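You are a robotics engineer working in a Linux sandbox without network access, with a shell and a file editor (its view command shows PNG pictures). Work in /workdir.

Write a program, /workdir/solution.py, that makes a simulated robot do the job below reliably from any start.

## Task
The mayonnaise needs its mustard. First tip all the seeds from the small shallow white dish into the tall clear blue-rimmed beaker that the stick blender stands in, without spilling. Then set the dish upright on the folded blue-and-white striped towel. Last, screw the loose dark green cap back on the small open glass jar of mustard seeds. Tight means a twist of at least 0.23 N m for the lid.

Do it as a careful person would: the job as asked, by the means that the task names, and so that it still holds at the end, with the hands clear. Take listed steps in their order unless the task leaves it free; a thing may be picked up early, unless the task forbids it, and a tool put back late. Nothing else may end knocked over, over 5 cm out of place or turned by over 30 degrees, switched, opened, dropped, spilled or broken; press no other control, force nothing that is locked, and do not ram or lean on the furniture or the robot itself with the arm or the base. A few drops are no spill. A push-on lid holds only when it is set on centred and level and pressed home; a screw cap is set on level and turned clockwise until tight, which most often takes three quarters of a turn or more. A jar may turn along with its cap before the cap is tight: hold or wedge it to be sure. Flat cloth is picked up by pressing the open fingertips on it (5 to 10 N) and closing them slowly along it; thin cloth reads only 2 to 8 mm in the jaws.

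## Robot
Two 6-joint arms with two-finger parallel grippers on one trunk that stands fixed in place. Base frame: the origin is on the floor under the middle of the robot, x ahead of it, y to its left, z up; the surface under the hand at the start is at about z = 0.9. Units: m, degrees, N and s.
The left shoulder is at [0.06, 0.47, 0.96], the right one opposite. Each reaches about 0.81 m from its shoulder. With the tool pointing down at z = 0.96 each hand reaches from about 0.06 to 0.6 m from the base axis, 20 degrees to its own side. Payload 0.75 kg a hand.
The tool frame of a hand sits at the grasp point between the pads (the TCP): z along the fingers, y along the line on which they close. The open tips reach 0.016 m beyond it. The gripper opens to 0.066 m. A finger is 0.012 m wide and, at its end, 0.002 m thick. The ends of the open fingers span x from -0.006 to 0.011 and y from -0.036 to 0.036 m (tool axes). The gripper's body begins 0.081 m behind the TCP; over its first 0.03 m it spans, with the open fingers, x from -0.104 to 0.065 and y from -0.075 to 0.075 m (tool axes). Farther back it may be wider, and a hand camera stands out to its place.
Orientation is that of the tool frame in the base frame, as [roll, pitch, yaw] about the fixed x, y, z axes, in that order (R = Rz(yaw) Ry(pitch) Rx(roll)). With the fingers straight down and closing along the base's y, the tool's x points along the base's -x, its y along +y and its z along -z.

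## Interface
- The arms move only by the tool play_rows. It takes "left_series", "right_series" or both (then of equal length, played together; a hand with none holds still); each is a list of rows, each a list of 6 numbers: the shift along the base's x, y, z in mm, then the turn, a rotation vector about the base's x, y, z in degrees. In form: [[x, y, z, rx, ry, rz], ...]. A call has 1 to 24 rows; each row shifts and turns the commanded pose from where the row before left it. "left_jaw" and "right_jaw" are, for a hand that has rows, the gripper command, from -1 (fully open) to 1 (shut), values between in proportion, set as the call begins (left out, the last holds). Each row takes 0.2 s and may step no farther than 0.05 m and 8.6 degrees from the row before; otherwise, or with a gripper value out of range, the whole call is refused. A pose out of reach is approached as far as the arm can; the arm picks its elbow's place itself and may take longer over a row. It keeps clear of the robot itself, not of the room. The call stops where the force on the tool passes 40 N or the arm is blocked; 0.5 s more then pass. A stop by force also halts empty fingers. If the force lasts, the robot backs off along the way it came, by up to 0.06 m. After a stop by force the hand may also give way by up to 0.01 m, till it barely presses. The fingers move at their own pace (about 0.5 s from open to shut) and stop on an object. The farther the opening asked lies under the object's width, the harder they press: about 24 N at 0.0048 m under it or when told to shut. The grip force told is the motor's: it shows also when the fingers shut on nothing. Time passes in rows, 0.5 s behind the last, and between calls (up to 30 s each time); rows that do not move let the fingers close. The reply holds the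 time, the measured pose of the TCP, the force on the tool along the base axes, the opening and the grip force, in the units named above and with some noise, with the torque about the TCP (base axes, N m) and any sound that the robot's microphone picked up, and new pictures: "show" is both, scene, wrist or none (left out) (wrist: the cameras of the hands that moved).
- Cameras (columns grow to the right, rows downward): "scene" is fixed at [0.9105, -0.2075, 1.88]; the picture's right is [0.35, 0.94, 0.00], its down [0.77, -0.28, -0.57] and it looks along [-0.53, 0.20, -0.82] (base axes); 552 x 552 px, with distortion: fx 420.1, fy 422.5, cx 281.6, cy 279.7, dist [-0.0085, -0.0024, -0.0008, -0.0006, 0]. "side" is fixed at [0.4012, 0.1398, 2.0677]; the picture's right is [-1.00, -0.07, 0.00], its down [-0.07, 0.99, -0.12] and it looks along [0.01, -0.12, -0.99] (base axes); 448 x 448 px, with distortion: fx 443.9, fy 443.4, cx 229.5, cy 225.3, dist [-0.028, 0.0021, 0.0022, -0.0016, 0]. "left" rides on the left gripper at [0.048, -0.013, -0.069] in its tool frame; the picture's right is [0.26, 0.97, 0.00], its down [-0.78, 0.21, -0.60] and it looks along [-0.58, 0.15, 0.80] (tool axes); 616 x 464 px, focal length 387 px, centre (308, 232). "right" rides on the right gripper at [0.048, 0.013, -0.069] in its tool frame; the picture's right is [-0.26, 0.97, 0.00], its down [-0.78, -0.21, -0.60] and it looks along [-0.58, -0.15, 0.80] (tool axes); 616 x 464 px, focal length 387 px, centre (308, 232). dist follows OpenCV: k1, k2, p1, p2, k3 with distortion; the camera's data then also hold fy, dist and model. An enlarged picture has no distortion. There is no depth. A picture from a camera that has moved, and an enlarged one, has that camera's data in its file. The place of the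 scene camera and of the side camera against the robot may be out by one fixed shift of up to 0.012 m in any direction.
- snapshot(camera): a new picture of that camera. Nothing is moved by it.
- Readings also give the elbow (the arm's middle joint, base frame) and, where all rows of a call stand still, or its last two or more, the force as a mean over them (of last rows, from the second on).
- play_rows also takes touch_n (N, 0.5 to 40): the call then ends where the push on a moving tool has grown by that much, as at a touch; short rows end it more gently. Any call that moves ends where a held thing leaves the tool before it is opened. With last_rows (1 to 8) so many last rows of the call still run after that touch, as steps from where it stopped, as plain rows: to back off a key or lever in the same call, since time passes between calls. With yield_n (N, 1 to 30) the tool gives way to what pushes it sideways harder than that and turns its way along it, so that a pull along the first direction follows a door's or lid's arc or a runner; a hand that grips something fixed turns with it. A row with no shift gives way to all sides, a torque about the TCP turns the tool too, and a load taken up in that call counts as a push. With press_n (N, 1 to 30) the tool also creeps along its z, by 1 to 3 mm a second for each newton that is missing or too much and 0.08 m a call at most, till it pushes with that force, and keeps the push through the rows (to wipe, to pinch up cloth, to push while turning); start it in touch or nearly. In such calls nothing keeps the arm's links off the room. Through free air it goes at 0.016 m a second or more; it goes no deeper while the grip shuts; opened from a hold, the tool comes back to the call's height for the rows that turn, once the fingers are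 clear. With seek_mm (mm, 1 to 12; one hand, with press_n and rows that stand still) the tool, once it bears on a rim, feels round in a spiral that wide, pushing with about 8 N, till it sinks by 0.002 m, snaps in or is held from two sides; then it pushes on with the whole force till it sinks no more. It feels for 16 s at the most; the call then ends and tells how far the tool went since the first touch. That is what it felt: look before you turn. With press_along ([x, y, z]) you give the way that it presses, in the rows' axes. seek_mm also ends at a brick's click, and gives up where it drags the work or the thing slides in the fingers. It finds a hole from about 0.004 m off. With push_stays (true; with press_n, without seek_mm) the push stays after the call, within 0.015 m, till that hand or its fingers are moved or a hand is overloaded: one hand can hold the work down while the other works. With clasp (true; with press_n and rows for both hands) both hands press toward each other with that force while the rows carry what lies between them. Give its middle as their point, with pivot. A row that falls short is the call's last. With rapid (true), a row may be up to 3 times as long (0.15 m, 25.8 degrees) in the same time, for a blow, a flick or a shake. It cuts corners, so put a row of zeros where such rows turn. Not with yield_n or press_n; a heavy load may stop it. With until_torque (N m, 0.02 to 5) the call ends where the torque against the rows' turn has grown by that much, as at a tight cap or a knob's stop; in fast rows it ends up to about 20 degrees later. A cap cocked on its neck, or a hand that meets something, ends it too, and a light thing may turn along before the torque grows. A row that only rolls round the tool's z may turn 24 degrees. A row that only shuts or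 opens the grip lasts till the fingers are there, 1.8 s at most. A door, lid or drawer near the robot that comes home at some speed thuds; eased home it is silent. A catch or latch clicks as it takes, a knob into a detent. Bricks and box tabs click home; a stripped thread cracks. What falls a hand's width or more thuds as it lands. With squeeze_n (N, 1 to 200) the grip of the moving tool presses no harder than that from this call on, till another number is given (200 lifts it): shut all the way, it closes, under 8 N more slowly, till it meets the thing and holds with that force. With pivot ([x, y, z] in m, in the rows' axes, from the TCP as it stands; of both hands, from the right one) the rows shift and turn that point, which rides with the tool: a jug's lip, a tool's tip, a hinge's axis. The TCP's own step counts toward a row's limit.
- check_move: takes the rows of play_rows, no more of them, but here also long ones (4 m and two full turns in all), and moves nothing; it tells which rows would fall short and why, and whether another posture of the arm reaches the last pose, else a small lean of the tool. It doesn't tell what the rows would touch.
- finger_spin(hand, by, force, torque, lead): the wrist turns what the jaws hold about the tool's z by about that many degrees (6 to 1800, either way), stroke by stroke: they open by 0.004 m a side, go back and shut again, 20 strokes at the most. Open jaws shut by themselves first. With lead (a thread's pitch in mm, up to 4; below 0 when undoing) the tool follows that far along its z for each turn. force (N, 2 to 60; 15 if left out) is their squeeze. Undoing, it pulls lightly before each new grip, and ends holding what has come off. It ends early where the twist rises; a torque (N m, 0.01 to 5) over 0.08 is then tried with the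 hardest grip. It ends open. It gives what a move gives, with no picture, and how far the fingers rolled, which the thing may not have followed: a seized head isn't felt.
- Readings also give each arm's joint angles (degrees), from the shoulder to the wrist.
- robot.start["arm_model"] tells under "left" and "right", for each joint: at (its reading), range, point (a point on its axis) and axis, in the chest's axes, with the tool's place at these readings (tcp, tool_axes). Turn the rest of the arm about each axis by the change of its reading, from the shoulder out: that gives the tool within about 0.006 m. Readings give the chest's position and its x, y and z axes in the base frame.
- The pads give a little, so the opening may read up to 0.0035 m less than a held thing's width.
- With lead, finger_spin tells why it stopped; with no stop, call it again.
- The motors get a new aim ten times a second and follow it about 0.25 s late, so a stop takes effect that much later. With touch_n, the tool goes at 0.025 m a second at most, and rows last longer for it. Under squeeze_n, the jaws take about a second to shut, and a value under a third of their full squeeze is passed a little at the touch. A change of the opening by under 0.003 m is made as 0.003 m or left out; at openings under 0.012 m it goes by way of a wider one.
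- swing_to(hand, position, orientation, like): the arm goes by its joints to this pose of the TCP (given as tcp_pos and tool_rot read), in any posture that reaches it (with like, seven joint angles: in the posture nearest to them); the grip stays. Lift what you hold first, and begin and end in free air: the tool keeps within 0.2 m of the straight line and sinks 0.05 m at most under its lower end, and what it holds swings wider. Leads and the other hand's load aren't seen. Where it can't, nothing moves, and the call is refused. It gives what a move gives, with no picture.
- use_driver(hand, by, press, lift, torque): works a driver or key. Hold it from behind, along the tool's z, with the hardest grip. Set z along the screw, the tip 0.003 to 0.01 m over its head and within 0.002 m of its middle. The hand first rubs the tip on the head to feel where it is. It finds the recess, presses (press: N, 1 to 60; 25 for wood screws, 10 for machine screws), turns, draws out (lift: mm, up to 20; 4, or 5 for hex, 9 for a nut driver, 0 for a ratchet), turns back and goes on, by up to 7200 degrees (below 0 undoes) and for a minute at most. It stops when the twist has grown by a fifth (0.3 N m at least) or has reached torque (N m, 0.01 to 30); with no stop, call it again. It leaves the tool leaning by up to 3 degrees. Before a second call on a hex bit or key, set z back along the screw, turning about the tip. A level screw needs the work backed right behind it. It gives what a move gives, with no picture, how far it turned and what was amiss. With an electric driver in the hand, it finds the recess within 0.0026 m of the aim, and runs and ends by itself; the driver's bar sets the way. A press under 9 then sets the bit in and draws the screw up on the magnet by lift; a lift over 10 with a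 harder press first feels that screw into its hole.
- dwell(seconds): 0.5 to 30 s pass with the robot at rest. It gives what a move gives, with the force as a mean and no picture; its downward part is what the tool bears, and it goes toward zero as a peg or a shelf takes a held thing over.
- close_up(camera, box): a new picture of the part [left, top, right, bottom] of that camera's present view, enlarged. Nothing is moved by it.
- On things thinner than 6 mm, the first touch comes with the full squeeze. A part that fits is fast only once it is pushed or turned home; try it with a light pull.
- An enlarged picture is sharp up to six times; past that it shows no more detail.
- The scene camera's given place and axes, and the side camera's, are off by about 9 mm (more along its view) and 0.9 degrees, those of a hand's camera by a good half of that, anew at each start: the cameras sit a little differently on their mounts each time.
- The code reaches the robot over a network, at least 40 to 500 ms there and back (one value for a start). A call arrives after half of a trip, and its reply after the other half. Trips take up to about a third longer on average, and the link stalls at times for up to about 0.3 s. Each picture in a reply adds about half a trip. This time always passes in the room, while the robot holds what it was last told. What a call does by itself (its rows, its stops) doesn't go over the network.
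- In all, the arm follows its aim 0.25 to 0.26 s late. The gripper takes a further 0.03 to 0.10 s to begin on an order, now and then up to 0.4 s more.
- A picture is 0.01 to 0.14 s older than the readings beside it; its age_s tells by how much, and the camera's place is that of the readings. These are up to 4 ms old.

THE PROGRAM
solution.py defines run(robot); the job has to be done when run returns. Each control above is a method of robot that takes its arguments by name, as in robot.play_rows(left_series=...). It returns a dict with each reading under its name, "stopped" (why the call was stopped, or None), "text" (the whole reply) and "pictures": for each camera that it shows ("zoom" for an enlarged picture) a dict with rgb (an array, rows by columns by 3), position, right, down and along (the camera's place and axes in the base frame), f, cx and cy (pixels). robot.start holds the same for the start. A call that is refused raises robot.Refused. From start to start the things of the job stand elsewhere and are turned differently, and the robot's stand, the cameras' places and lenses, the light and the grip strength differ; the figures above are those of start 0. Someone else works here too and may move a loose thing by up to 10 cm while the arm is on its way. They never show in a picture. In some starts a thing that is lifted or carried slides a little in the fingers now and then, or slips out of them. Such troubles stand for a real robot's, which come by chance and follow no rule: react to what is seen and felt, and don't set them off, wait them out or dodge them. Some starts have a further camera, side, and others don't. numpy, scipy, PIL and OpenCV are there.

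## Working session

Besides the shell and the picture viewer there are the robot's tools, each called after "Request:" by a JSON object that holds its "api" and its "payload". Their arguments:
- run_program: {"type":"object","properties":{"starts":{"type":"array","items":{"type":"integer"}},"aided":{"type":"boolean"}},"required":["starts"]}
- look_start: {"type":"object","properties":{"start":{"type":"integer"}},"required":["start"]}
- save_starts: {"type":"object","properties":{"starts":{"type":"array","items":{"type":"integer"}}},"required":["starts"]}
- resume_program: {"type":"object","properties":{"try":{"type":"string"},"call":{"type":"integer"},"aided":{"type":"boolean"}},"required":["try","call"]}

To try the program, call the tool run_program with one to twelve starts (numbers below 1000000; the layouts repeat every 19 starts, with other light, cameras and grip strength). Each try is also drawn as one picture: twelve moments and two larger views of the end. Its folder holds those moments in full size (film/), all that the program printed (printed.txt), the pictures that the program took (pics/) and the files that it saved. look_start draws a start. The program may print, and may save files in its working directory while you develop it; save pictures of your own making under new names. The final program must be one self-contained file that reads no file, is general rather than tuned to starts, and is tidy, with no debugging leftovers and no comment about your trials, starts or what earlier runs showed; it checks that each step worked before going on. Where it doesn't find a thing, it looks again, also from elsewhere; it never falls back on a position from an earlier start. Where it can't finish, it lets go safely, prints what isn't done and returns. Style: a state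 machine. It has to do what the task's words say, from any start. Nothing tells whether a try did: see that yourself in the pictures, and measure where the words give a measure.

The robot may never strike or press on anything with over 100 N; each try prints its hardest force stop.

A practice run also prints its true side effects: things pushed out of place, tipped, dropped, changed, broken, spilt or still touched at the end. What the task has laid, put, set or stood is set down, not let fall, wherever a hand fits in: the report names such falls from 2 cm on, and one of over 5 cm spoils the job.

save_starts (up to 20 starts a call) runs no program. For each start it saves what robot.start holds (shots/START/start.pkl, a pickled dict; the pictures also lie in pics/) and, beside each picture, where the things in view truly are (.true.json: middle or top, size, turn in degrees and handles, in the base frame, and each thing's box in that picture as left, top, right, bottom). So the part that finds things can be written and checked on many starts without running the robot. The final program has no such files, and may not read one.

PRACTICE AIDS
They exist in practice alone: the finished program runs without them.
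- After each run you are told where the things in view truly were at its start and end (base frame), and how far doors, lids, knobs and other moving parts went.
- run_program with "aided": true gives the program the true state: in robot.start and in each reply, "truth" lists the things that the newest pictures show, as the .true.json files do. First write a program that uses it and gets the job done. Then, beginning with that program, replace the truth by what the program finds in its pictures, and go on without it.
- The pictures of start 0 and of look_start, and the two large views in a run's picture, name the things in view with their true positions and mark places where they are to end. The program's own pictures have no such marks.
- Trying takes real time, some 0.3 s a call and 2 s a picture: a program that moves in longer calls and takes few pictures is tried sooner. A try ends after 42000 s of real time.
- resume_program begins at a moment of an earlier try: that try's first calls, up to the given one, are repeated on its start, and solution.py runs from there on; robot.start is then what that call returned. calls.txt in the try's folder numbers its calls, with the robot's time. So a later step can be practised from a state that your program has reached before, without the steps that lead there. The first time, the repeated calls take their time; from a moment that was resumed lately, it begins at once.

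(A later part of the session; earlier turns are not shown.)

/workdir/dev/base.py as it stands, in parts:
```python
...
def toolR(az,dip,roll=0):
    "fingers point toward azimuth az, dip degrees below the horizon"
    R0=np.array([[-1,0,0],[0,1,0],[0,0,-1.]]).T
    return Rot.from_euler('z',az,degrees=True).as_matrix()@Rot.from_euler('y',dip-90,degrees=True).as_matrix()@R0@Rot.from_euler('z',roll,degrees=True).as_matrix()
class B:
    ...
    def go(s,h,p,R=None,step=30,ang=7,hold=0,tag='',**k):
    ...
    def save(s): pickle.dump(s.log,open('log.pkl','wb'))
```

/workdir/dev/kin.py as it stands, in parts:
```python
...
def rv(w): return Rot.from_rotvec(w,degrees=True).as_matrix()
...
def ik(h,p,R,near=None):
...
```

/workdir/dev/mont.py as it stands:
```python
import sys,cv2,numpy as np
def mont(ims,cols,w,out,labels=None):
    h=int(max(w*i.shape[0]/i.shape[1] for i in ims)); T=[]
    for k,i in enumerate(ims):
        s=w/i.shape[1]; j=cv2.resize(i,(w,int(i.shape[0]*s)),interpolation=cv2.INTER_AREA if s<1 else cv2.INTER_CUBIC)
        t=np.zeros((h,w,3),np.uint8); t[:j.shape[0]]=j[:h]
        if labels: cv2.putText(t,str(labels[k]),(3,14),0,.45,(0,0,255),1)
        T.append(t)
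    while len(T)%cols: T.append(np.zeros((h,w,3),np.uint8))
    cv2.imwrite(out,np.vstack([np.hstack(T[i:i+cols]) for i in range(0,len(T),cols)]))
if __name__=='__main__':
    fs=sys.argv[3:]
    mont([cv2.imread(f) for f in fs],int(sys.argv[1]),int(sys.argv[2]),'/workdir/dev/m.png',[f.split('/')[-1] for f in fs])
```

```bash
cd /workdir
cat > dev/t5.py <<'E'
import sys,glob; sys.path.insert(0,'dev')
from base import *
exec(open('dev/kin.py').read())
np.set_printoptions(precision=2,suppress=True,linewidth=200,formatter={'float':lambda x:f'{x:5.2f}'})
from scipy.optimize import least_squares
I=[0,1,3,4,5,6]; DD=[]
for f in sorted(glob.glob('runs/005*')):
  log=pickle.load(open(f+'/log.pkl','rb'))
  for h in('left','right'):
    pose=lambda r:(np.array(r[h+'_tcp_pos']),Rot.from_euler('xyz',r[h+'_tool_rot'],degrees=True).as_matrix())
    p,R=pose(log[0][2]); D=[]
    for t,k,r in log[1:]:
        if h+'_series' not in k: continue
        qm=ik(h,*pose(r),np.array(r[h+'_joint angles'])); Q=[]
        for row in k[h+'_series']:
            p=p+np.array(row[:3])/1000; R=rv(row[3:])@R; Q.append(ik(h,p,R,qm)[I])
        D.append((t,np.array(Q),qm[I]))
    DD.append((f,h,D))
pickle.dump(DD,open('dev/fric.pkl','wb'))
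for f,h,D in DD:
    def sim(x):
        c,w=x[:6],x[6:]; q=D[0][1][0].copy(); o=[]
        for t,Q,qm in D:
            for u in Q: q=np.clip(q,u+c-w,u+c+w)
            o.append(q-qm); q=qm.copy()
        return np.array(o).ravel()
    s=least_squares(sim,np.r_[np.zeros(6),np.full(6,.4)],loss='soft_l1',f_scale=.2)
    print(f[-7:],h[0],'c',s.x[:6],'w',s.x[6:],'rms',np.median(np.abs(s.fun.reshape(-1,6)),0)*1.5)
E
python3 dev/t5.py
python3 - <<'E'
import sys; sys.path.insert(0,'/workdir/dev')
from base import *
from mont import mont
log=pickle.load(open('/workdir/runs/005_start5/log.pkl','rb'))
L=[(f'{i}{t}',p) for i,(t,k,r) in enumerate(log) for c,p in r.get('pictures',{}).items() if c in('left','right') and i]
mont([p['rgb'][...,::-1] for _,p in L],6,260,'/workdir/dev/m.png',[t for t,_ in L])
E
```

```text
_start0 l c [ 0.07  0.30  0.67  0.07 -0.11  0.07] w [ 0.10  0.74  0.49  0.12  0.24  0.10] rms [ 0.23  0.28  0.31  0.32  0.40  0.29]
_start0 r c [ 0.26  0.56  0.52 -0.30 -0.06  0.45] w [ 0.18  0.74  0.53  0.18  0.45  0.21] rms [ 0.14  0.13  0.19  0.38  0.24  0.35]
start10 l c [-0.02  0.21  0.97  0.33 -0.29 -0.10] w [ 0.08  0.83  0.54  0.20  0.32  0.11] rms [ 0.24  0.14  0.36  0.36  0.43  0.38]
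start10 r c [ 0.03  0.81  0.42  8.90 -0.10 -0.29] w [ 0.17  0.90  0.49 -8.45  0.20  0.20] rms [ 0.12  0.13  0.17  0.43  0.14  0.46]
_start2 l c [-0.01  0.79  0.27  0.08 -0.23 -0.06] w [ 0.15  0.84  0.37  0.06  0.24  0.14] rms [ 0.19  0.19  0.28  0.41  0.29  0.27]
_start2 r c [ 0.19  0.62  0.59 -0.26 -0.22  0.27] w [ 0.14  0.94  0.50  0.15  0.30  0.11] rms [ 0.10  0.16  0.19  0.32  0.21  0.31]
_start5 l c [-0.03  0.86  0.13 -0.09  0.03 -0.01] w [ 0.12  0.73  0.35  0.07  0.25  0.12] rms [ 0.15  0.30  0.28  0.19  0.23  0.29]
_start5 r c [ 0.17  0.72  0.46 -0.20 -0.29  0.22] w [ 0.16  0.79  0.53  0.23  0.37  0.26] rms [ 0.18  0.17  0.19  0.51  0.25  0.45]
_start7 l c [-0.14  0.63  0.31  0.22 -0.17 -0.29] w [ 0.04  0.93  0.48  0.13  0.28  0.05] rms [ 0.31  0.26  0.39  0.46  0.29  0.36]
_start7 r c [ 0.34  0.84  0.36 -0.73 -0.14  0.57] w [ 0.15  0.92  0.47  0.30  0.27  0.11] rms [ 0.26  0.21  0.27  0.67  0.38  0.66]
_start8 l c [-0.01  0.19  1.05  0.10 -0.41  0.03] w [ 0.06  0.88  0.46  0.03  0.21  0.16] rms [ 0.30  0.19  0.40  0.46  0.43  0.35]
_start8 r c [ 0.08  0.51  0.59 13.66 -0.20 -0.06] w [-0.05  0.91  0.41 -13.75  0.20  0.15] rms [ 0.08  0.09  0.19  0.32  0.14  0.32]
```

View /workdir/dev/m.png

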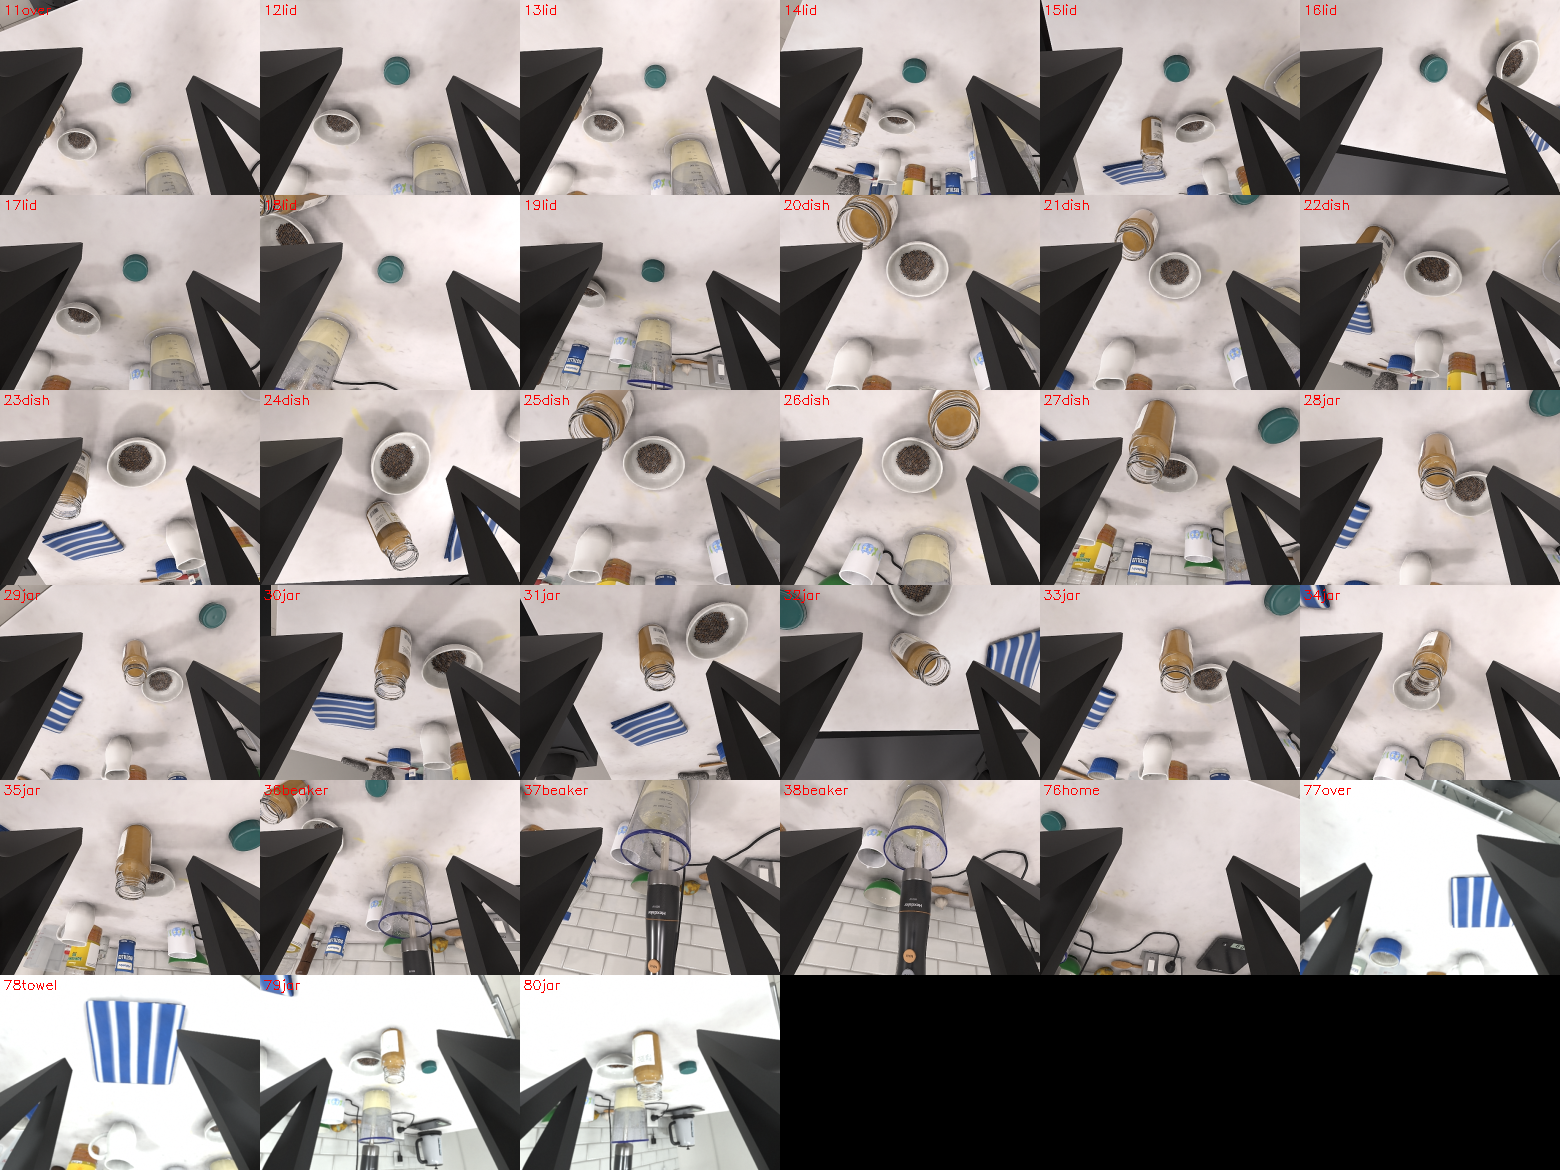

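```bash
cd /workdir; python3 - <<'E'
import sys; sys.path.insert(0,'/workdir/dev')
from base import *
from mont import mont
ims=[]
for s in (5,8,10):
    log=pickle.load(open(f'/workdir/runs/005_start{s}/log.pkl','rb'))
    for tag,k in(('lid',0),('dish',2),('jar',0),('jar',2)):
        L=[r['pictures']['left'] for t,_,r in log if t==tag and 'left' in r['pictures']]
        ims.append(L[k]['rgb'][70:310,240:480,::-1])
mont(ims,4,380,'/workdir/dev/m.png')
E
```

```text
(no output)
```

View /workdir/dev/m.png

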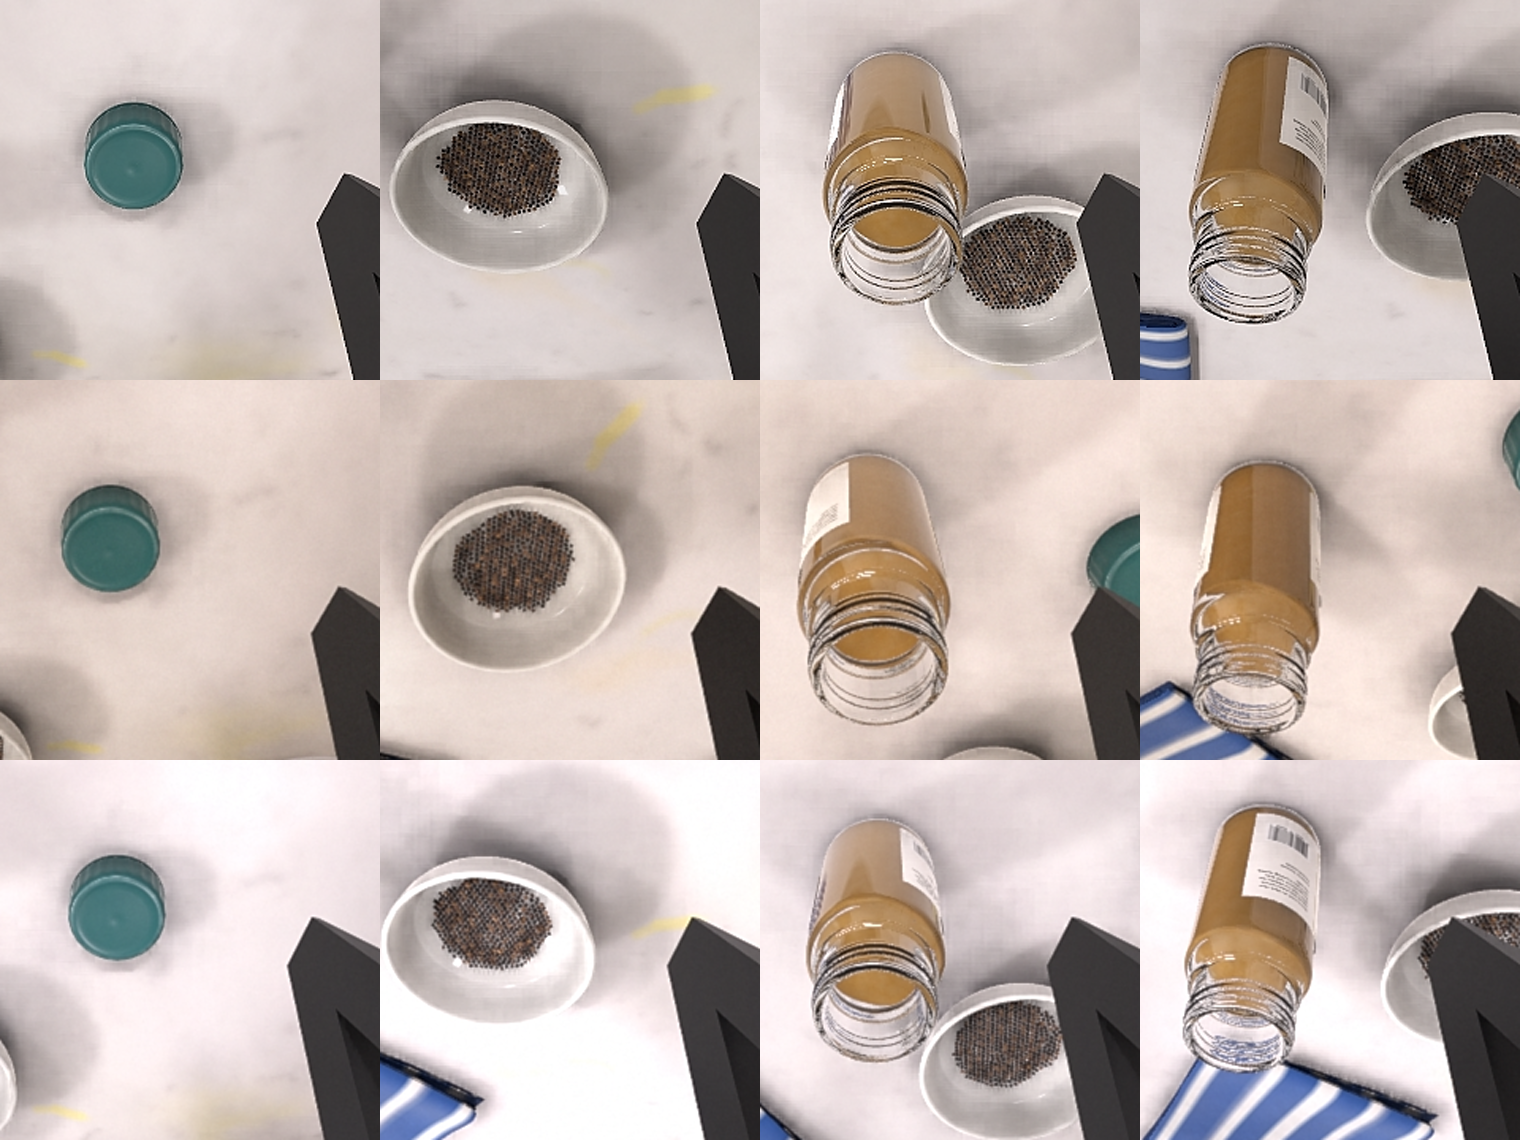

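```bash
cd /workdir; mkdir -p src; cat > src/10_geometry.py <<'E'
import enum

import cv2
import numpy as np
from scipy.optimize import least_squares
from scipy.spatial.transform import Rotation

# --------------------------------------------------------------------------------------
# Geometry. A pose is a 4 x 4 matrix; lengths are in metres and angles in degrees.
# --------------------------------------------------------------------------------------

X, Y, UP = np.eye(3)
COUNTER_Z = 0.9


def norm(v):
    return np.linalg.norm(v, axis=-1)


def unit(v):
    v = np.asarray(v, float)
    return v / np.maximum(norm(v), 1e-12)[..., None]


def heading(azimuth):
    a = np.radians(azimuth)
    return np.stack([np.cos(a), np.sin(a), np.zeros_like(a)], -1)


def azimuth_of(v):
    return np.degrees(np.arctan2(v[1], v[0]))


def wrapped(angle):
    return (angle + 180.0) % 360.0 - 180.0


def turn(vector):
    return cv2.Rodrigues(np.radians(np.asarray(vector, float)))[0]


def turn_vector(rot):
    return Rotation.from_matrix(rot).as_rotvec(degrees=True)


def angle_between(a, b):
    return np.degrees(np.arctan2(norm(np.cross(a, b)), np.dot(a, b)))


def turn_onto(a, b):
    """The shortest rotation that takes direction a to direction b."""
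    return turn(unit(np.cross(a, b)) * angle_between(a, b))


def pose(place=(0, 0, 0), rot=np.eye(3)):
    result = np.eye(4)
    result[:3, :3], result[:3, 3] = rot, place
    return result


def inverse(frame):
    return pose(-frame[:3, :3].T @ frame[:3, 3], frame[:3, :3].T)


def apply(frame, points):
    return np.asarray(points) @ frame[:3, :3].T + frame[:3, 3]


def shifted(frame, shift):
    return pose(shift) @ frame


def turned_about(frame, point, rot):
    return pose(point - rot @ point, rot) @ frame


def nudged(frame, change):
    """The pose shifted by change[:3] and turned on the spot by change[3:]."""
    return pose(frame[:3, 3] + change[:3], turn(change[3:]) @ frame[:3, :3])


def change_between(a, b):
    return np.r_[b[:3, 3] - a[:3, 3], turn_vector(b[:3, :3] @ a[:3, :3].T)]


def straight(a, b, step=0.03, step_angle=7.0):
    """Poses on the straight way from a (left out) to b."""
    change = change_between(a, b)
    count = int(np.ceil(max(norm(change[:3]) / step, norm(change[3:]) / step_angle, 1)))
    return [nudged(a, change * k / count) for k in range(1, count + 1)]


def ring(radius, height, count=48):
    return radius * heading(np.arange(count) * 360.0 / count) + height * UP


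E
cat > src/20_view.py <<'E'
# --------------------------------------------------------------------------------------
# Pictures
# --------------------------------------------------------------------------------------


def blurred(image, sigma):
    return cv2.GaussianBlur(image, (0, 0), sigma)


def sampled(image, pixels):
    pixels = np.asarray(pixels, np.float32)
    flat = pixels.reshape(-1, pixels.shape[-2], 2)
    values = cv2.remap(image, flat, None, cv2.INTER_LINEAR, borderMode=cv2.BORDER_REPLICATE)
    return values.reshape(pixels.shape[:-1] + image.shape[2:])


class View:
    """A picture with its camera and its colour channels, balanced on the white counter."""

    def __init__(self, picture, frame=None):
        axes = np.column_stack([picture["right"], picture["down"], picture["along"]])
        self.given = pose(picture["position"], Rotation.from_matrix(axes).as_matrix())
        self.frame = self.given if frame is None else frame
        self.focal = np.array([picture["f"], picture.get("fy", picture["f"])], float)
        self.centre = np.array([picture["cx"], picture["cy"]], float) - 0.5
        self.dist = picture.get("dist")
        rgb = np.asarray(picture["rgb"], np.float32)
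        self.size = np.array(rgb.shape[1::-1])
        few = rgb[::4, ::4].reshape(-1, 3)
        pale = few[few.min(1) >= 0.7 * np.percentile(few.min(1), 95)]
        unclipped = pale[pale.max(1) < 250]
        cast = np.median(unclipped if len(unclipped) > 200 else pale, axis=0) + 1
        self.colour = rgb / cast * cast.mean() / max(float(np.median(pale)), 120.0)
        self.grey = self.colour.mean(2)
        red, green, blue = cv2.split(self.colour)
        self.teal = (0.6 * green + 0.4 * blue - red) - 1.2 * np.abs(green - blue)
        self.amber = np.minimum(red - blue, 3 * np.minimum(red - green, green - blue))
        self.blue = blue - np.maximum(red, green)
        self.free = np.pad(np.ones(self.size[::-1] - 6, np.float32), 3)

    def project(self, points):
        local = apply(inverse(self.frame), points)
        xy = local[..., :2] / np.maximum(local[..., 2:], 0.005)
        return (xy + self._bend(xy)) * self.focal + self.centre

    def rays(self, pixels):
        xy = (np.asarray(pixels, float) - self.centre) / self.focal
        xy = xy - self._bend(xy - self._bend(xy))
        return unit(np.concatenate([xy, np.ones_like(xy[..., :1])], -1) @ self.frame[:3, :3].T)

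    def at_height(self, pixels, z):
        rays = self.rays(pixels)
        return self.frame[:3, 3] + rays * (z - self.frame[2, 3]) / np.minimum(rays[..., 2:], -1e-3)

    def scale_at(self, point):
        """Pixels to the metre at that point."""
        return self.focal[0] / max((point - self.frame[:3, 3]) @ self.frame[:3, 2], 0.02)

    def hide(self, polygon, margin=5):
        """Leave a part of the picture out of all fits."""
        corners = np.clip(np.round(polygon), -1e4, 1e4).astype(np.int32).reshape(-1, 2)
        cv2.fillPoly(self.free, [corners], 0.0)
        cv2.polylines(self.free, [corners], True, 0.0, 2 * margin)

    def _bend(self, xy):
        if self.dist is None:
            return 0.0
        k1, k2, p1, p2, k3 = self.dist
        x, y = np.clip(xy[..., 0], -1.2, 1.2), np.clip(xy[..., 1], -1.2, 1.2)
        r2 = x * x + y * y
        radial = r2 * (k1 + r2 * (k2 + r2 * k3))
        return np.stack([x * radial + 2 * p1 * x * y + p2 * (r2 + 2 * x * x),
                         y * radial + 2 * p2 * x * y + p1 * (r2 + 2 * y * y)], -1)


def across(image, pixels, normals, offsets):
    """The image along each normal, averaged a little along the edge."""
    places = pixels[:, None] + offsets[:, None] * normals[:, None]
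    along = normals[:, None, ::-1] * [1, -1]
    return np.mean([sampled(image, places + k * along) for k in (-1.5, 0, 1.5)], axis=0)


def peaks(response, offsets):
    """Where each row of the response is highest, finer than its steps, and how high it is."""
    rows = np.arange(len(response))
    best = response[:, 1:-1].argmax(1) + 1
    before, top, after = (response[rows, best + k] for k in (-1, 0, 1))
    fine = 0.5 * (before - after) / np.minimum(before - 2 * top + after, -1e-9)
    return offsets[best] + np.clip(fine, -1, 1) * (offsets[1] - offsets[0]), top


E
cat > dev/lib.py <<'E'
import glob,sys,pickle,json
sys.path.insert(0,'/workdir/dev')
for _f in sorted(glob.glob('/workdir/src/*.py')): exec(compile(open(_f).read(),_f,'exec'))
from mont import mont
np.set_printoptions(precision=4,suppress=True,linewidth=200)
def rpose(r,h): return pose(r[h+'_tcp_pos'],Rotation.from_euler('xyz',r[h+'_tool_rot'],degrees=True).as_matrix())
def truth(s):
    T={}
    for f in glob.glob(f'/workdir/shots/{s%19}/pics/*.true.json'):
        for t in json.load(open(f))['things']: T[t['name']]=t
    return {k:np.array(T[n]['centre'][:2]+[.9]) for k,n in NAMES.items()}
NAMES=dict(dish='dish of mustard seeds',jar='mustard seed jar',cap='lid',beaker='blending beaker',towel='folded tea towel')
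E
cat > dev/t6.py <<'E'
from lib import *
S=[pickle.load(open(f'/workdir/shots/{s}/start.pkl','rb')) for s in range(39)]
NOM={}
for h in('left','right'):
    M=[inverse(rpose(d,h))@View(d['pictures'][h]).given for d in S]
    c=np.array([change_between(M[0],m) for m in M]); NOM[h]=nudged(M[0],c.mean(0)); print(h,NOM[h][:3,3],turn_vector(NOM[h][:3,:3]),c.std(0))
# corner points from contours: per finger A (tip near), B (tip far), directions
from scipy.sparse import lil_matrix
V=[(h,View(d['pictures'][h]),d[h+'_width']) for d in S for h in('left','right')]
def chain(g,side,w):
    g=g[:10] if side>0 else g[10:20]
    P=np.array([[g[0],g[1],-.008],g[2:5],g[5:8],[g[8],g[9],-.035]])
    P[:,1]=side*(P[:,1]+w/2); return P
def samples(g,w,v):
    pts=[];nr=[];idx=[]
    for side in(1,-1):
        P=chain(g,side,w); U=v.project(P)
        for k,n in enumerate((14,6,24)):
            t=np.linspace(.08,.92,n) if k!=1 else np.linspace(.25,.75,n)
            d=unit(U[k+1]-U[k]); pts+=list(U[k]+t[:,None]*(U[k+1]-U[k])); nr+=[np.array([-d[1],d[0]])*side]*n; idx+=[(side,k)]*n
    return np.array(pts),np.array(nr),np.array(idx)
g=np.tile([.011,.012,.006,0,.016,-.006,0,.016,-.017,0],2); E=np.zeros((len(V),6))
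sig=np.array([.003,.003,.003,.3,.3,.3])
for it,reach in enumerate((45,25,10,4,3)):
    obs=[]
    for (h,v,w),e in zip(V,E):
        v.frame=nudged(NOM[h],e); u,n,idx=samples(g,w,v); off=np.arange(-reach,reach+.1,.5)
        pr=across(blurred(v.grey,.8),u,n,off); s,top=peaks(np.gradient(pr,axis=1),off); q=u+n*s[:,None]
        ok=(top>.05)&(sampled(v.free,q)>.5); obs.append((q[ok],idx[ok]))
    def res(x):
        g=x[:20]; o=[]
        for (h,v,w),e,(q,idx) in zip(V,x[20:].reshape(-1,6),obs):
            v.frame=nudged(NOM[h],e); U=v.project(np.array([chain(g,-1,w),chain(g,1,w)])); j=(idx[:,0]>0)*1
            a=U[j,idx[:,1]]; d=unit(U[j,idx[:,1]+1]-a); o+=[((q-a)[:,0]*d[:,1]-(q-a)[:,1]*d[:,0])/.5,e/sig]
        return np.concatenate(o+[(g[:10]-g[10:])/.0005,g[[3,6,9,13,16,19]]/.002])
    n=len(res(np.r_[g,E.ravel()])); A=lil_matrix((n,20+E.size)); A[:,:20]=1; r=0
    for i,(q,_) in enumerate(obs): A[r:r+len(q)+6,20+6*i:26+6*i]=1; r+=len(q)+6
    from scipy.optimize._numdiff import approx_derivative
    x=np.r_[g,E.ravel()]
    for k in range(5):
        f=res(x); J=approx_derivative(res,x,sparsity=A,method='2-point',abs_step=1e-6).toarray(); wt=1/(1+(f/max(3,reach/2))**2)
        x=x-np.linalg.solve(J.T@(J*wt[:,None]),J.T@(f*wt))
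    g=x[:20]; E=x[20:].reshape(-1,6); print(it,np.median(np.abs(res(x)))*.5)
print(chain(g,1,0)*1000,chain(g,-1,0)*1000)
for k in(0,1):
    e=E[k::2]; print('mean',e.mean(0),'std',e.std(0),'cam axes',(e[:,:3]@NOM[V[k][0]][:3,:3]).std(0),np.abs(e).max(0))
print('sd',np.sqrt(np.diag(np.linalg.inv(J.T@J)))[:26])
ims=[]
for i in(0,1):
    h,v,w=V[i]; v.frame=nudged(NOM[h],E[i]); im=S[0]['pictures'][h]['rgb'][...,::-1].copy()
    for q in samples(g,w,v)[0]: cv2.circle(im,tuple(np.round(q).astype(int)),1,(0,0,255),-1)
    cv2.circle(im,tuple(np.round(v.project(np.zeros(3))).astype(int)),3,(255,0,0),-1); ims.append(im)
mont(ims,2,616,'/workdir/dev/m.png')
E
cd dev; time python3 t6.py
```

```text
left [ 0.0477 -0.0127 -0.0693] [-31.1699 -23.9934  72.4219] [0.0003 0.0002 0.0003 0.0589 0.0617 0.0606]
right [ 0.0478  0.0127 -0.0702] [-25.7152 -33.3912 100.7878] [0.0003 0.0002 0.0002 0.0526 0.0566 0.0618]
0 0.2927254728899271
1 0.07938306477876803
2 0.0600199695619974
3 0.05728094506627457
4 0.057444228653536156
[[ 16.1585   2.6769  -8.    ]
 [ 13.311   -3.4681   6.0143]
 [  4.4629  -3.8029   5.2767]
 [ -9.2838  -0.22   -35.    ]] [[ 16.2454  -2.5448  -8.    ]
 [ 13.4361   3.4978   5.7998]
 [  4.5995   3.8161   5.0984]
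 [ -9.0861   0.2309 -35.    ]]
mean [-0.0003  0.0013 -0.0014  0.0577 -0.0301 -0.3054] std [0.0028 0.0028 0.0044 0.3961 0.3372 0.3154] cam axes [0.0027 0.0026 0.0046] [0.0058 0.0075 0.0122 0.9034 0.9299 1.1994]
mean [ 0.0005 -0.0016  0.0009 -0.0438  0.0538  0.2842] std [0.003  0.0026 0.003  0.3016 0.2773 0.2889] cam axes [0.0026 0.002  0.0038] [0.0079 0.0061 0.0085 0.7501 0.858  0.9906]
sd [0.0005 0.0012 0.0007 0.0006 0.0015 0.0009 0.0006 0.0015 0.0013 0.0007 0.0005 0.0012 0.0007 0.0006 0.0015 0.0009 0.0006 0.0015 0.0013 0.0007 0.0004 0.0003 0.0004 0.0859 0.1174 0.0673]
real	0m8.087s
user	0m10.267s
sys	0m1.151s
```

View /workdir/dev/m.png

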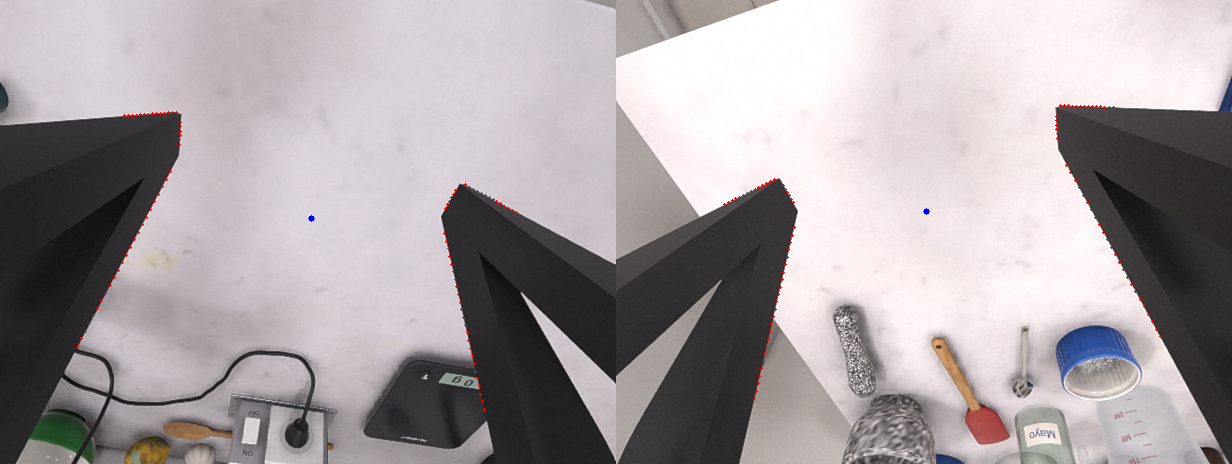

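```bash
cd /workdir; cat > dev/e4.py <<'E'
def run(robot):
    b=B(robot)
    try:
        L=np.array(b.T['lid']['centre'])
        for h in('left','right'):
            b.go(h,b.cmd[h][0]+[.08,0,-.13],toolR(0,100),hold=2)
            for j in(-1,-.5,0,.3,-.2,-1): b.go(h,b.cmd[h][0],hold=4,jaw=j,show='wrist',tag='width')
        for z in(.95,1.0):
            for roll in(0,-60,-120,-160,60,120,160,0):
                b.go('left',[L[0]+.002,L[1]+.004,z],toolR(-35,90,roll if roll!=60 else -50),hold=0)
                b.go('left',[L[0]+.002,L[1]+.004,z],toolR(-35,90,roll),hold=4,show='wrist',tag='roll')
    finally: b.save(); print(' \n'*1500)
E
cat dev/base.py dev/kin.py dev/e4.py > solution.py
```

```text
(no output)
```

Request:
{"api": "run_program", "payload": {"starts": [0,2,12], "aided": true}}

```text
start 0: the program ran to its end; ended at 101 s after 46 calls; force stops 0; side effects: none; picture: runs/006_start0/film.png
truly, at the start (base frame, m): dish of mustard seeds middle [0.485, 0.097, 0.915], turned 118.0 degrees; blending beaker middle [0.643, 0.228, 0.977], turned -90.0 degrees; folded tea towel middle [0.444, -0.195, 0.908], turned 80.0 degrees; mustard seed jar middle [0.314, 0.012, 0.95], turned 101.0 degrees; lid middle [0.42, 0.2, 0.909], turned -90.0 degrees; double base unit drawer middle [0.478, -0.337, 0.778], slid to 0.0 (shut 0.0, open 0.475); top drawer middle [0.479, 0.315, 0.78], slid to 0.0 (shut 0.0, open 0.475)
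truly, at the end (base frame, m): dish of mustard seeds middle [0.485, 0.097, 0.915], turned 118.0 degrees; blending beaker middle [0.643, 0.228, 0.977], turned -90.0 degrees; folded tea towel middle [0.444, -0.195, 0.908], turned 80.0 degrees; mustard seed jar middle [0.314, 0.012, 0.95], turned 101.0 degrees; lid middle [0.42, 0.2, 0.909], turned -90.0 degrees; top drawer middle [0.479, 0.315, 0.78], slid to 0.0 (shut 0.0, open 0.475); blender shaft middle [0.67, 0.237, 1.0], turned -70.0 degrees; double base unit drawer middle [0.478, -0.337, 0.778], slid to 0.0 (shut 0.0, open 0.475); stick blender middle [0.719, 0.254, 1.171], turned -70.0 degrees; pestle middle [0.63, -0.67, 0.919], turned -10.0 degrees; ramekin of sugar middle [0.7, -0.38, 0.923], turned -90.0 degrees; blender turbo key middle [0.695, 0.246, 1.203], slid to -0.0 (shut 0.0, open 0.002); flowered cup middle [0.778, 0.141, 0.943], turned -70.0 degrees; blender on key middle [0.701, 0.248, 1.227], slid to -0.0 (shut 0.0, open 0.002); teaspoon middle [0.71, -0.465, 0.907], turned -10.0 degrees; milk jug middle [0.652, -0.143, 0.95], turned -70.0 degrees
truly, parts that move: double base unit drawer slides from 0 (shut) to 475 (open) mm: 0 at the start, 0 to 0 on the way, 0 at the end; top drawer slides from 0 (shut) to 475 (open) mm: 0 at the start, 0 to 0 on the way, 0 at the end; kitchen scale tare button slides from 0 (shut) to 2 (open) mm: -0 at the start, -0 to -0 on the way, -0 at the end; blender turbo key slides from 0 (shut) to 2 (open) mm: -0 at the start, -0 to -0 on the way, -0 at the end; blender on key slides from 0 (shut) to 2 (open) mm: -0 at the start, -0 to -0 on the way, -0 at the end

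start 2: the program ran to its end; ended at 106 s after 46 calls; force stops 0; side effects: none; picture: runs/006_start2/film.png
truly, at the start (base frame, m): dish of mustard seeds middle [0.464, 0.113, 0.915], turned -144.0 degrees; blending beaker middle [0.643, 0.278, 0.977], turned -90.0 degrees; folded tea towel middle [0.41, -0.136, 0.908], turned -145.0 degrees; mustard seed jar middle [0.338, 0.052, 0.95], turned 164.0 degrees; lid middle [0.42, 0.25, 0.909], turned -90.0 degrees; top drawer middle [0.479, 0.365, 0.78], slid to 0.0 (shut 0.0, open 0.475); blender turbo key middle [0.695, 0.296, 1.203], slid to -0.0 (shut 0.0, open 0.002); blender shaft middle [0.67, 0.287, 1.0], turned -70.0 degrees; blender on key middle [0.701, 0.298, 1.227], slid to -0.0 (shut 0.0, open 0.002); pestle middle [0.63, -0.62, 0.919], turned -10.0 degrees; stick blender middle [0.719, 0.304, 1.171], turned -70.0 degrees
truly, at the end (base frame, m): dish of mustard seeds middle [0.464, 0.113, 0.915], turned -144.0 degrees; blending beaker middle [0.643, 0.278, 0.977], turned -90.0 degrees; folded tea towel middle [0.41, -0.136, 0.908], turned -145.0 degrees; mustard seed jar middle [0.338, 0.052, 0.95], turned 164.0 degrees; lid middle [0.42, 0.25, 0.909], turned -90.0 degrees; top drawer middle [0.479, 0.365, 0.78], slid to 0.0 (shut 0.0, open 0.475); blender shaft middle [0.67, 0.287, 1.0], turned -70.0 degrees; pestle middle [0.63, -0.62, 0.919], turned -10.0 degrees; double base unit drawer middle [0.478, -0.287, 0.778], slid to 0.0 (shut 0.0, open 0.475); stick blender middle [0.719, 0.304, 1.171], turned -70.0 degrees; blender turbo key middle [0.695, 0.296, 1.203], slid to -0.0 (shut 0.0, open 0.002); flowered cup middle [0.778, 0.191, 0.943], turned -70.0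 degrees; ramekin of sugar middle [0.7, -0.33, 0.923], turned -90.0 degrees; blender on key middle [0.701, 0.298, 1.227], slid to -0.0 (shut 0.0, open 0.002); teaspoon middle [0.71, -0.415, 0.907], turned -10.0 degrees; second drawer middle [0.479, 0.365, 0.636], slid to 0.0 (shut 0.0, open 0.475)
truly, parts that move: top drawer slides from 0 (shut) to 475 (open) mm: 0 at the start, 0 to 0 on the way, 0 at the end; blender turbo key slides from 0 (shut) to 2 (open) mm: -0 at the start, -0 to -0 on the way, -0 at the end; blender on key slides from 0 (shut) to 2 (open) mm: -0 at the start, -0 to -0 on the way, -0 at the end; second drawer slides from 0 (shut) to 475 (open) mm: 0 at the start, 0 to 0 on the way, 0 at the end; kitchen scale tare button slides from 0 (shut) to 2 (open) mm: -0 at the start, -0 to -0 on the way, -0 at the end; double base unit drawer slides from 0 (shut) to 475 (open) mm: 0 at the start, 0 to 0 on the way, 0 at the end

start 12: the program ran to its end; ended at 108 s after 46 calls; force stops 0; side effects: none; picture: runs/006_start12/film.png
truly, at the start (base frame, m): dish of mustard seeds middle [0.478, 0.093, 0.915], turned -140.0 degrees; blending beaker middle [0.643, 0.228, 0.977], turned -90.0 degrees; folded tea towel middle [0.372, -0.177, 0.908], turned 160.0 degrees; mustard seed jar middle [0.41, -0.01, 0.95], turned 12.0 degrees; lid middle [0.42, 0.2, 0.909], turned -90.0 degrees; top drawer middle [0.479, 0.315, 0.78], slid to 0.0 (shut 0.0, open 0.475)
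truly, at the end (base frame, m): dish of mustard seeds middle [0.478, 0.093, 0.915], turned -140.0 degrees; blending beaker middle [0.643, 0.228, 0.977], turned -90.0 degrees; folded tea towel middle [0.372, -0.177, 0.908], turned 160.0 degrees; mustard seed jar middle [0.41, -0.01, 0.95], turned 12.0 degrees; lid middle [0.42, 0.2, 0.909], turned -90.0 degrees; top drawer middle [0.479, 0.315, 0.78], slid to 0.0 (shut 0.0, open 0.475); blender shaft middle [0.67, 0.237, 1.0], turned -70.0 degrees; double base unit drawer middle [0.478, -0.337, 0.778], slid to 0.0 (shut 0.0, open 0.475); stick blender middle [0.719, 0.254, 1.171], turned -70.0 degrees; pestle middle [0.63, -0.67, 0.919], turned -10.0 degrees; ramekin of sugar middle [0.7, -0.38, 0.923], turned -90.0 degrees; blender turbo key middle [0.695, 0.246, 1.203], slid to -0.0 (shut 0.0, open 0.002); flowered cup middle [0.778, 0.141, 0.943], turned -70.0 degrees; second drawer middle [0.479, 0.315, 0.636], slid to 0.0 (shut 0.0, open 0.475); blender on key middle [0.701, 0.248, 1.227], slid to -0.0 (shut 0.0, open 0.002); teaspoon middle [0.71, -0.465, 0.907], turned -10.0 degrees
truly, parts that move: top drawer slides from 0 (shut) to 475 (open) mm: 0 at the start, 0 to 0 on the way, 0 at the end; kitchen scale tare button slides from 0 (shut) to 2 (open) mm: -0 at the start, -0 to -0 on the way, -0 at the end; blender turbo key slides from 0 (shut) to 2 (open) mm: -0 at the start, -0 to -0 on the way, -0 at the end; second drawer slides from 0 (shut) to 475 (open) mm: 0 at the start, 0 to 0 on the way, 0 at the end; blender on key slides from 0 (shut) to 2 (open) mm: -0 at the start, -0 to -0 on the way, -0 at the end; double base unit drawer slides from 0 (shut) to 475 (open) mm: 0 at the start, 0 to 0 on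 the way, 0 at the end
```

```bash
cd /workdir; cat > dev/t6.py <<'E'
from lib import *
from scipy.sparse import lil_matrix
from scipy.optimize._numdiff import approx_derivative
S=[pickle.load(open(f'/workdir/shots/{s}/start.pkl','rb')) for s in range(39)]
NOM={}
for h in('left','right'):
    M=[inverse(rpose(d,h))@View(d['pictures'][h]).given for d in S]
    c=np.array([change_between(M[0],m) for m in M]); NOM[h]=nudged(M[0],c.mean(0))
def lite(p):
    v=View(p); v.colour=v.teal=v.amber=v.blue=None; return v
V=[(h,lite(d['pictures'][h]),d[h+'_width'],2*s+(h=='right')) for s,d in enumerate(S) for h in('left','right')]
for s in(0,2,12):
    for t,k,r in pickle.load(open(f'/workdir/runs/006_start{s}/log.pkl','rb')):
        if t=='width':
            (h,p),=r['pictures'].items(); V.append((h,lite(p),r[h+'_width'],2*s+(h=='right')))
def chain(g,side,w,h):
    dz=g[20]*(1 if h=='left' else -1)
    g=g[:10] if side>0 else g[10:20]
    P=np.array([[g[0],g[1],-.004],g[2:5],g[5:8],[g[8],g[9],-.02]])
    P[:,1]=side*(P[:,1]+w/2); P[:,2]+=dz; return P
def samples(g,w,v,h):
    pts=[];nr=[];idx=[]
    for side in(1,-1):
        P=chain(g,side,w,h); U=v.project(P)
        for k,n in enumerate((14,6,20)):
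            if k and side*v.frame[1,3]>w/2-.004: continue
            t=np.linspace(.08,.92,n) if k!=1 else np.linspace(.25,.75,n)
            d=unit(U[k+1]-U[k]); pts+=list(U[k]+t[:,None]*(U[k+1]-U[k])); nr+=[np.array([-d[1],d[0]])*side]*n; idx+=[(side,k)]*n
    return np.array(pts),np.array(nr),np.array(idx)
g=np.r_[np.tile([.011,.01,.008,0,.016,-.002,0,.016,-.012,0],2),0]; E=np.zeros((78,6))
sig=np.array([.003,.003,.0035,.3,.3,.3])
for it,reach in enumerate((45,25,10,4,3)):
    obs=[]
    for h,v,w,i in V:
        v.frame=nudged(NOM[h],E[i]); u,n,idx=samples(g,w,v,h); off=np.arange(-reach,reach+.1,.5)
        pr=across(blurred(v.grey,.8),u,n,off); s,top=peaks(np.gradient(pr,axis=1),off); q=u+n*s[:,None]
        ok=(top>.05)&(sampled(v.free,q)>.5); obs.append((q[ok],idx[ok]))
    def res(x):
        g=x[:21]; o=[]; E=x[21:].reshape(-1,6)
        for (h,v,w,i),(q,idx) in zip(V,obs):
            v.frame=nudged(NOM[h],E[i]); U=v.project(np.array([chain(g,-1,w,h),chain(g,1,w,h)])); j=(idx[:,0]>0)*1
            a=U[j,idx[:,1]]; d=unit(U[j,idx[:,1]+1]-a); o+=[((q-a)[:,0]*d[:,1]-(q-a)[:,1]*d[:,0])/.4]
        return np.concatenate(o+[(E/sig).ravel(),(g[:10]-g[10:20])/.0005])
    n=len(res(np.r_[g,E.ravel()])); A=lil_matrix((n,21+E.size)); A[:,:21]=1; r=0
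    for (h,v,w,i),(q,_) in zip(V,obs): A[r:r+len(q),21+6*i:27+6*i]=1; r+=len(q)
    for j in range(E.size): A[r+j,21+j]=1
    x=np.r_[g,E.ravel()]
    for k in range(5):
        f=res(x); J=approx_derivative(res,x,sparsity=A,method='2-point',abs_step=1e-6).toarray(); wt=1/(1+(f/max(3,reach/2))**2)
        x=x-np.linalg.solve(J.T@(J*wt[:,None]),J.T@(f*wt))
    g=x[:21]; E=x[21:].reshape(-1,6); f=res(x); print(it,np.median(np.abs(f))*.4,np.percentile(np.abs(f[r-2000:r]),[50,90])*.4)
print(chain(g,1,0,'left')*1000,chain(g,-1,0,'left')*1000,g[20],sep='\n')
for k in(0,1):
    e=E[k::2]; print('mean',e.mean(0),'std',e.std(0))
print('sd',np.sqrt(np.diag(np.linalg.inv(J.T@J)))[np.r_[0:10,20:27,33:39]])
print(E[[0,4,24]])
E
cd dev; time python3 t6.py
```

```text
0 0.18158617478189099 [0.2093 0.7577]
1 0.08921244465722733 [0.1226 0.3515]
2 0.08476594500608758 [0.1213 0.362 ]
3 0.08150145542378556 [0.1223 0.3639]
4 0.0813081763597161 [0.1226 0.3659]
[[ 12.6491   9.8608  -2.8686]
 [  8.9126   0.35    17.0281]
 [ -1.0028  -0.1001  15.896 ]
 [-13.406    3.3097 -18.8686]]
[[ 12.6517  -9.8902  -2.8686]
 [  9.0477  -0.2643  16.7609]
 [ -0.9003   0.1347  15.7712]
 [-13.3011  -3.2508 -18.8686]]
0.0011313887679418057
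mean [-0.0004 -0.0003 -0.0003 -0.0149 -0.0443 -0.3011] std [0.0032 0.0032 0.005  0.3806 0.3276 0.3099]
mean [ 0.0005  0.     -0.      0.0842  0.0601  0.2747] std [0.0035 0.0029 0.0034 0.2892 0.274  0.291 ]
sd [0.0004 0.0002 0.0003 0.0001 0.0004 0.0003 0.0001 0.0004 0.0004 0.0001 0.0004 0.0003 0.0001 0.0006 0.0443 0.0602 0.0295 0.0004 0.0002 0.0006 0.0852 0.109  0.0544]
[[-0.003  -0.0015  0.0038  0.1317 -0.3681 -0.1042]
 [-0.0068 -0.0019 -0.0008 -0.1273  0.0123 -0.255 ]
 [ 0.0018  0.0008  0.0047  0.8366  0.2941 -0.4479]]
real	0m11.786s
user	0m13.989s
sys	0m1.182s
```

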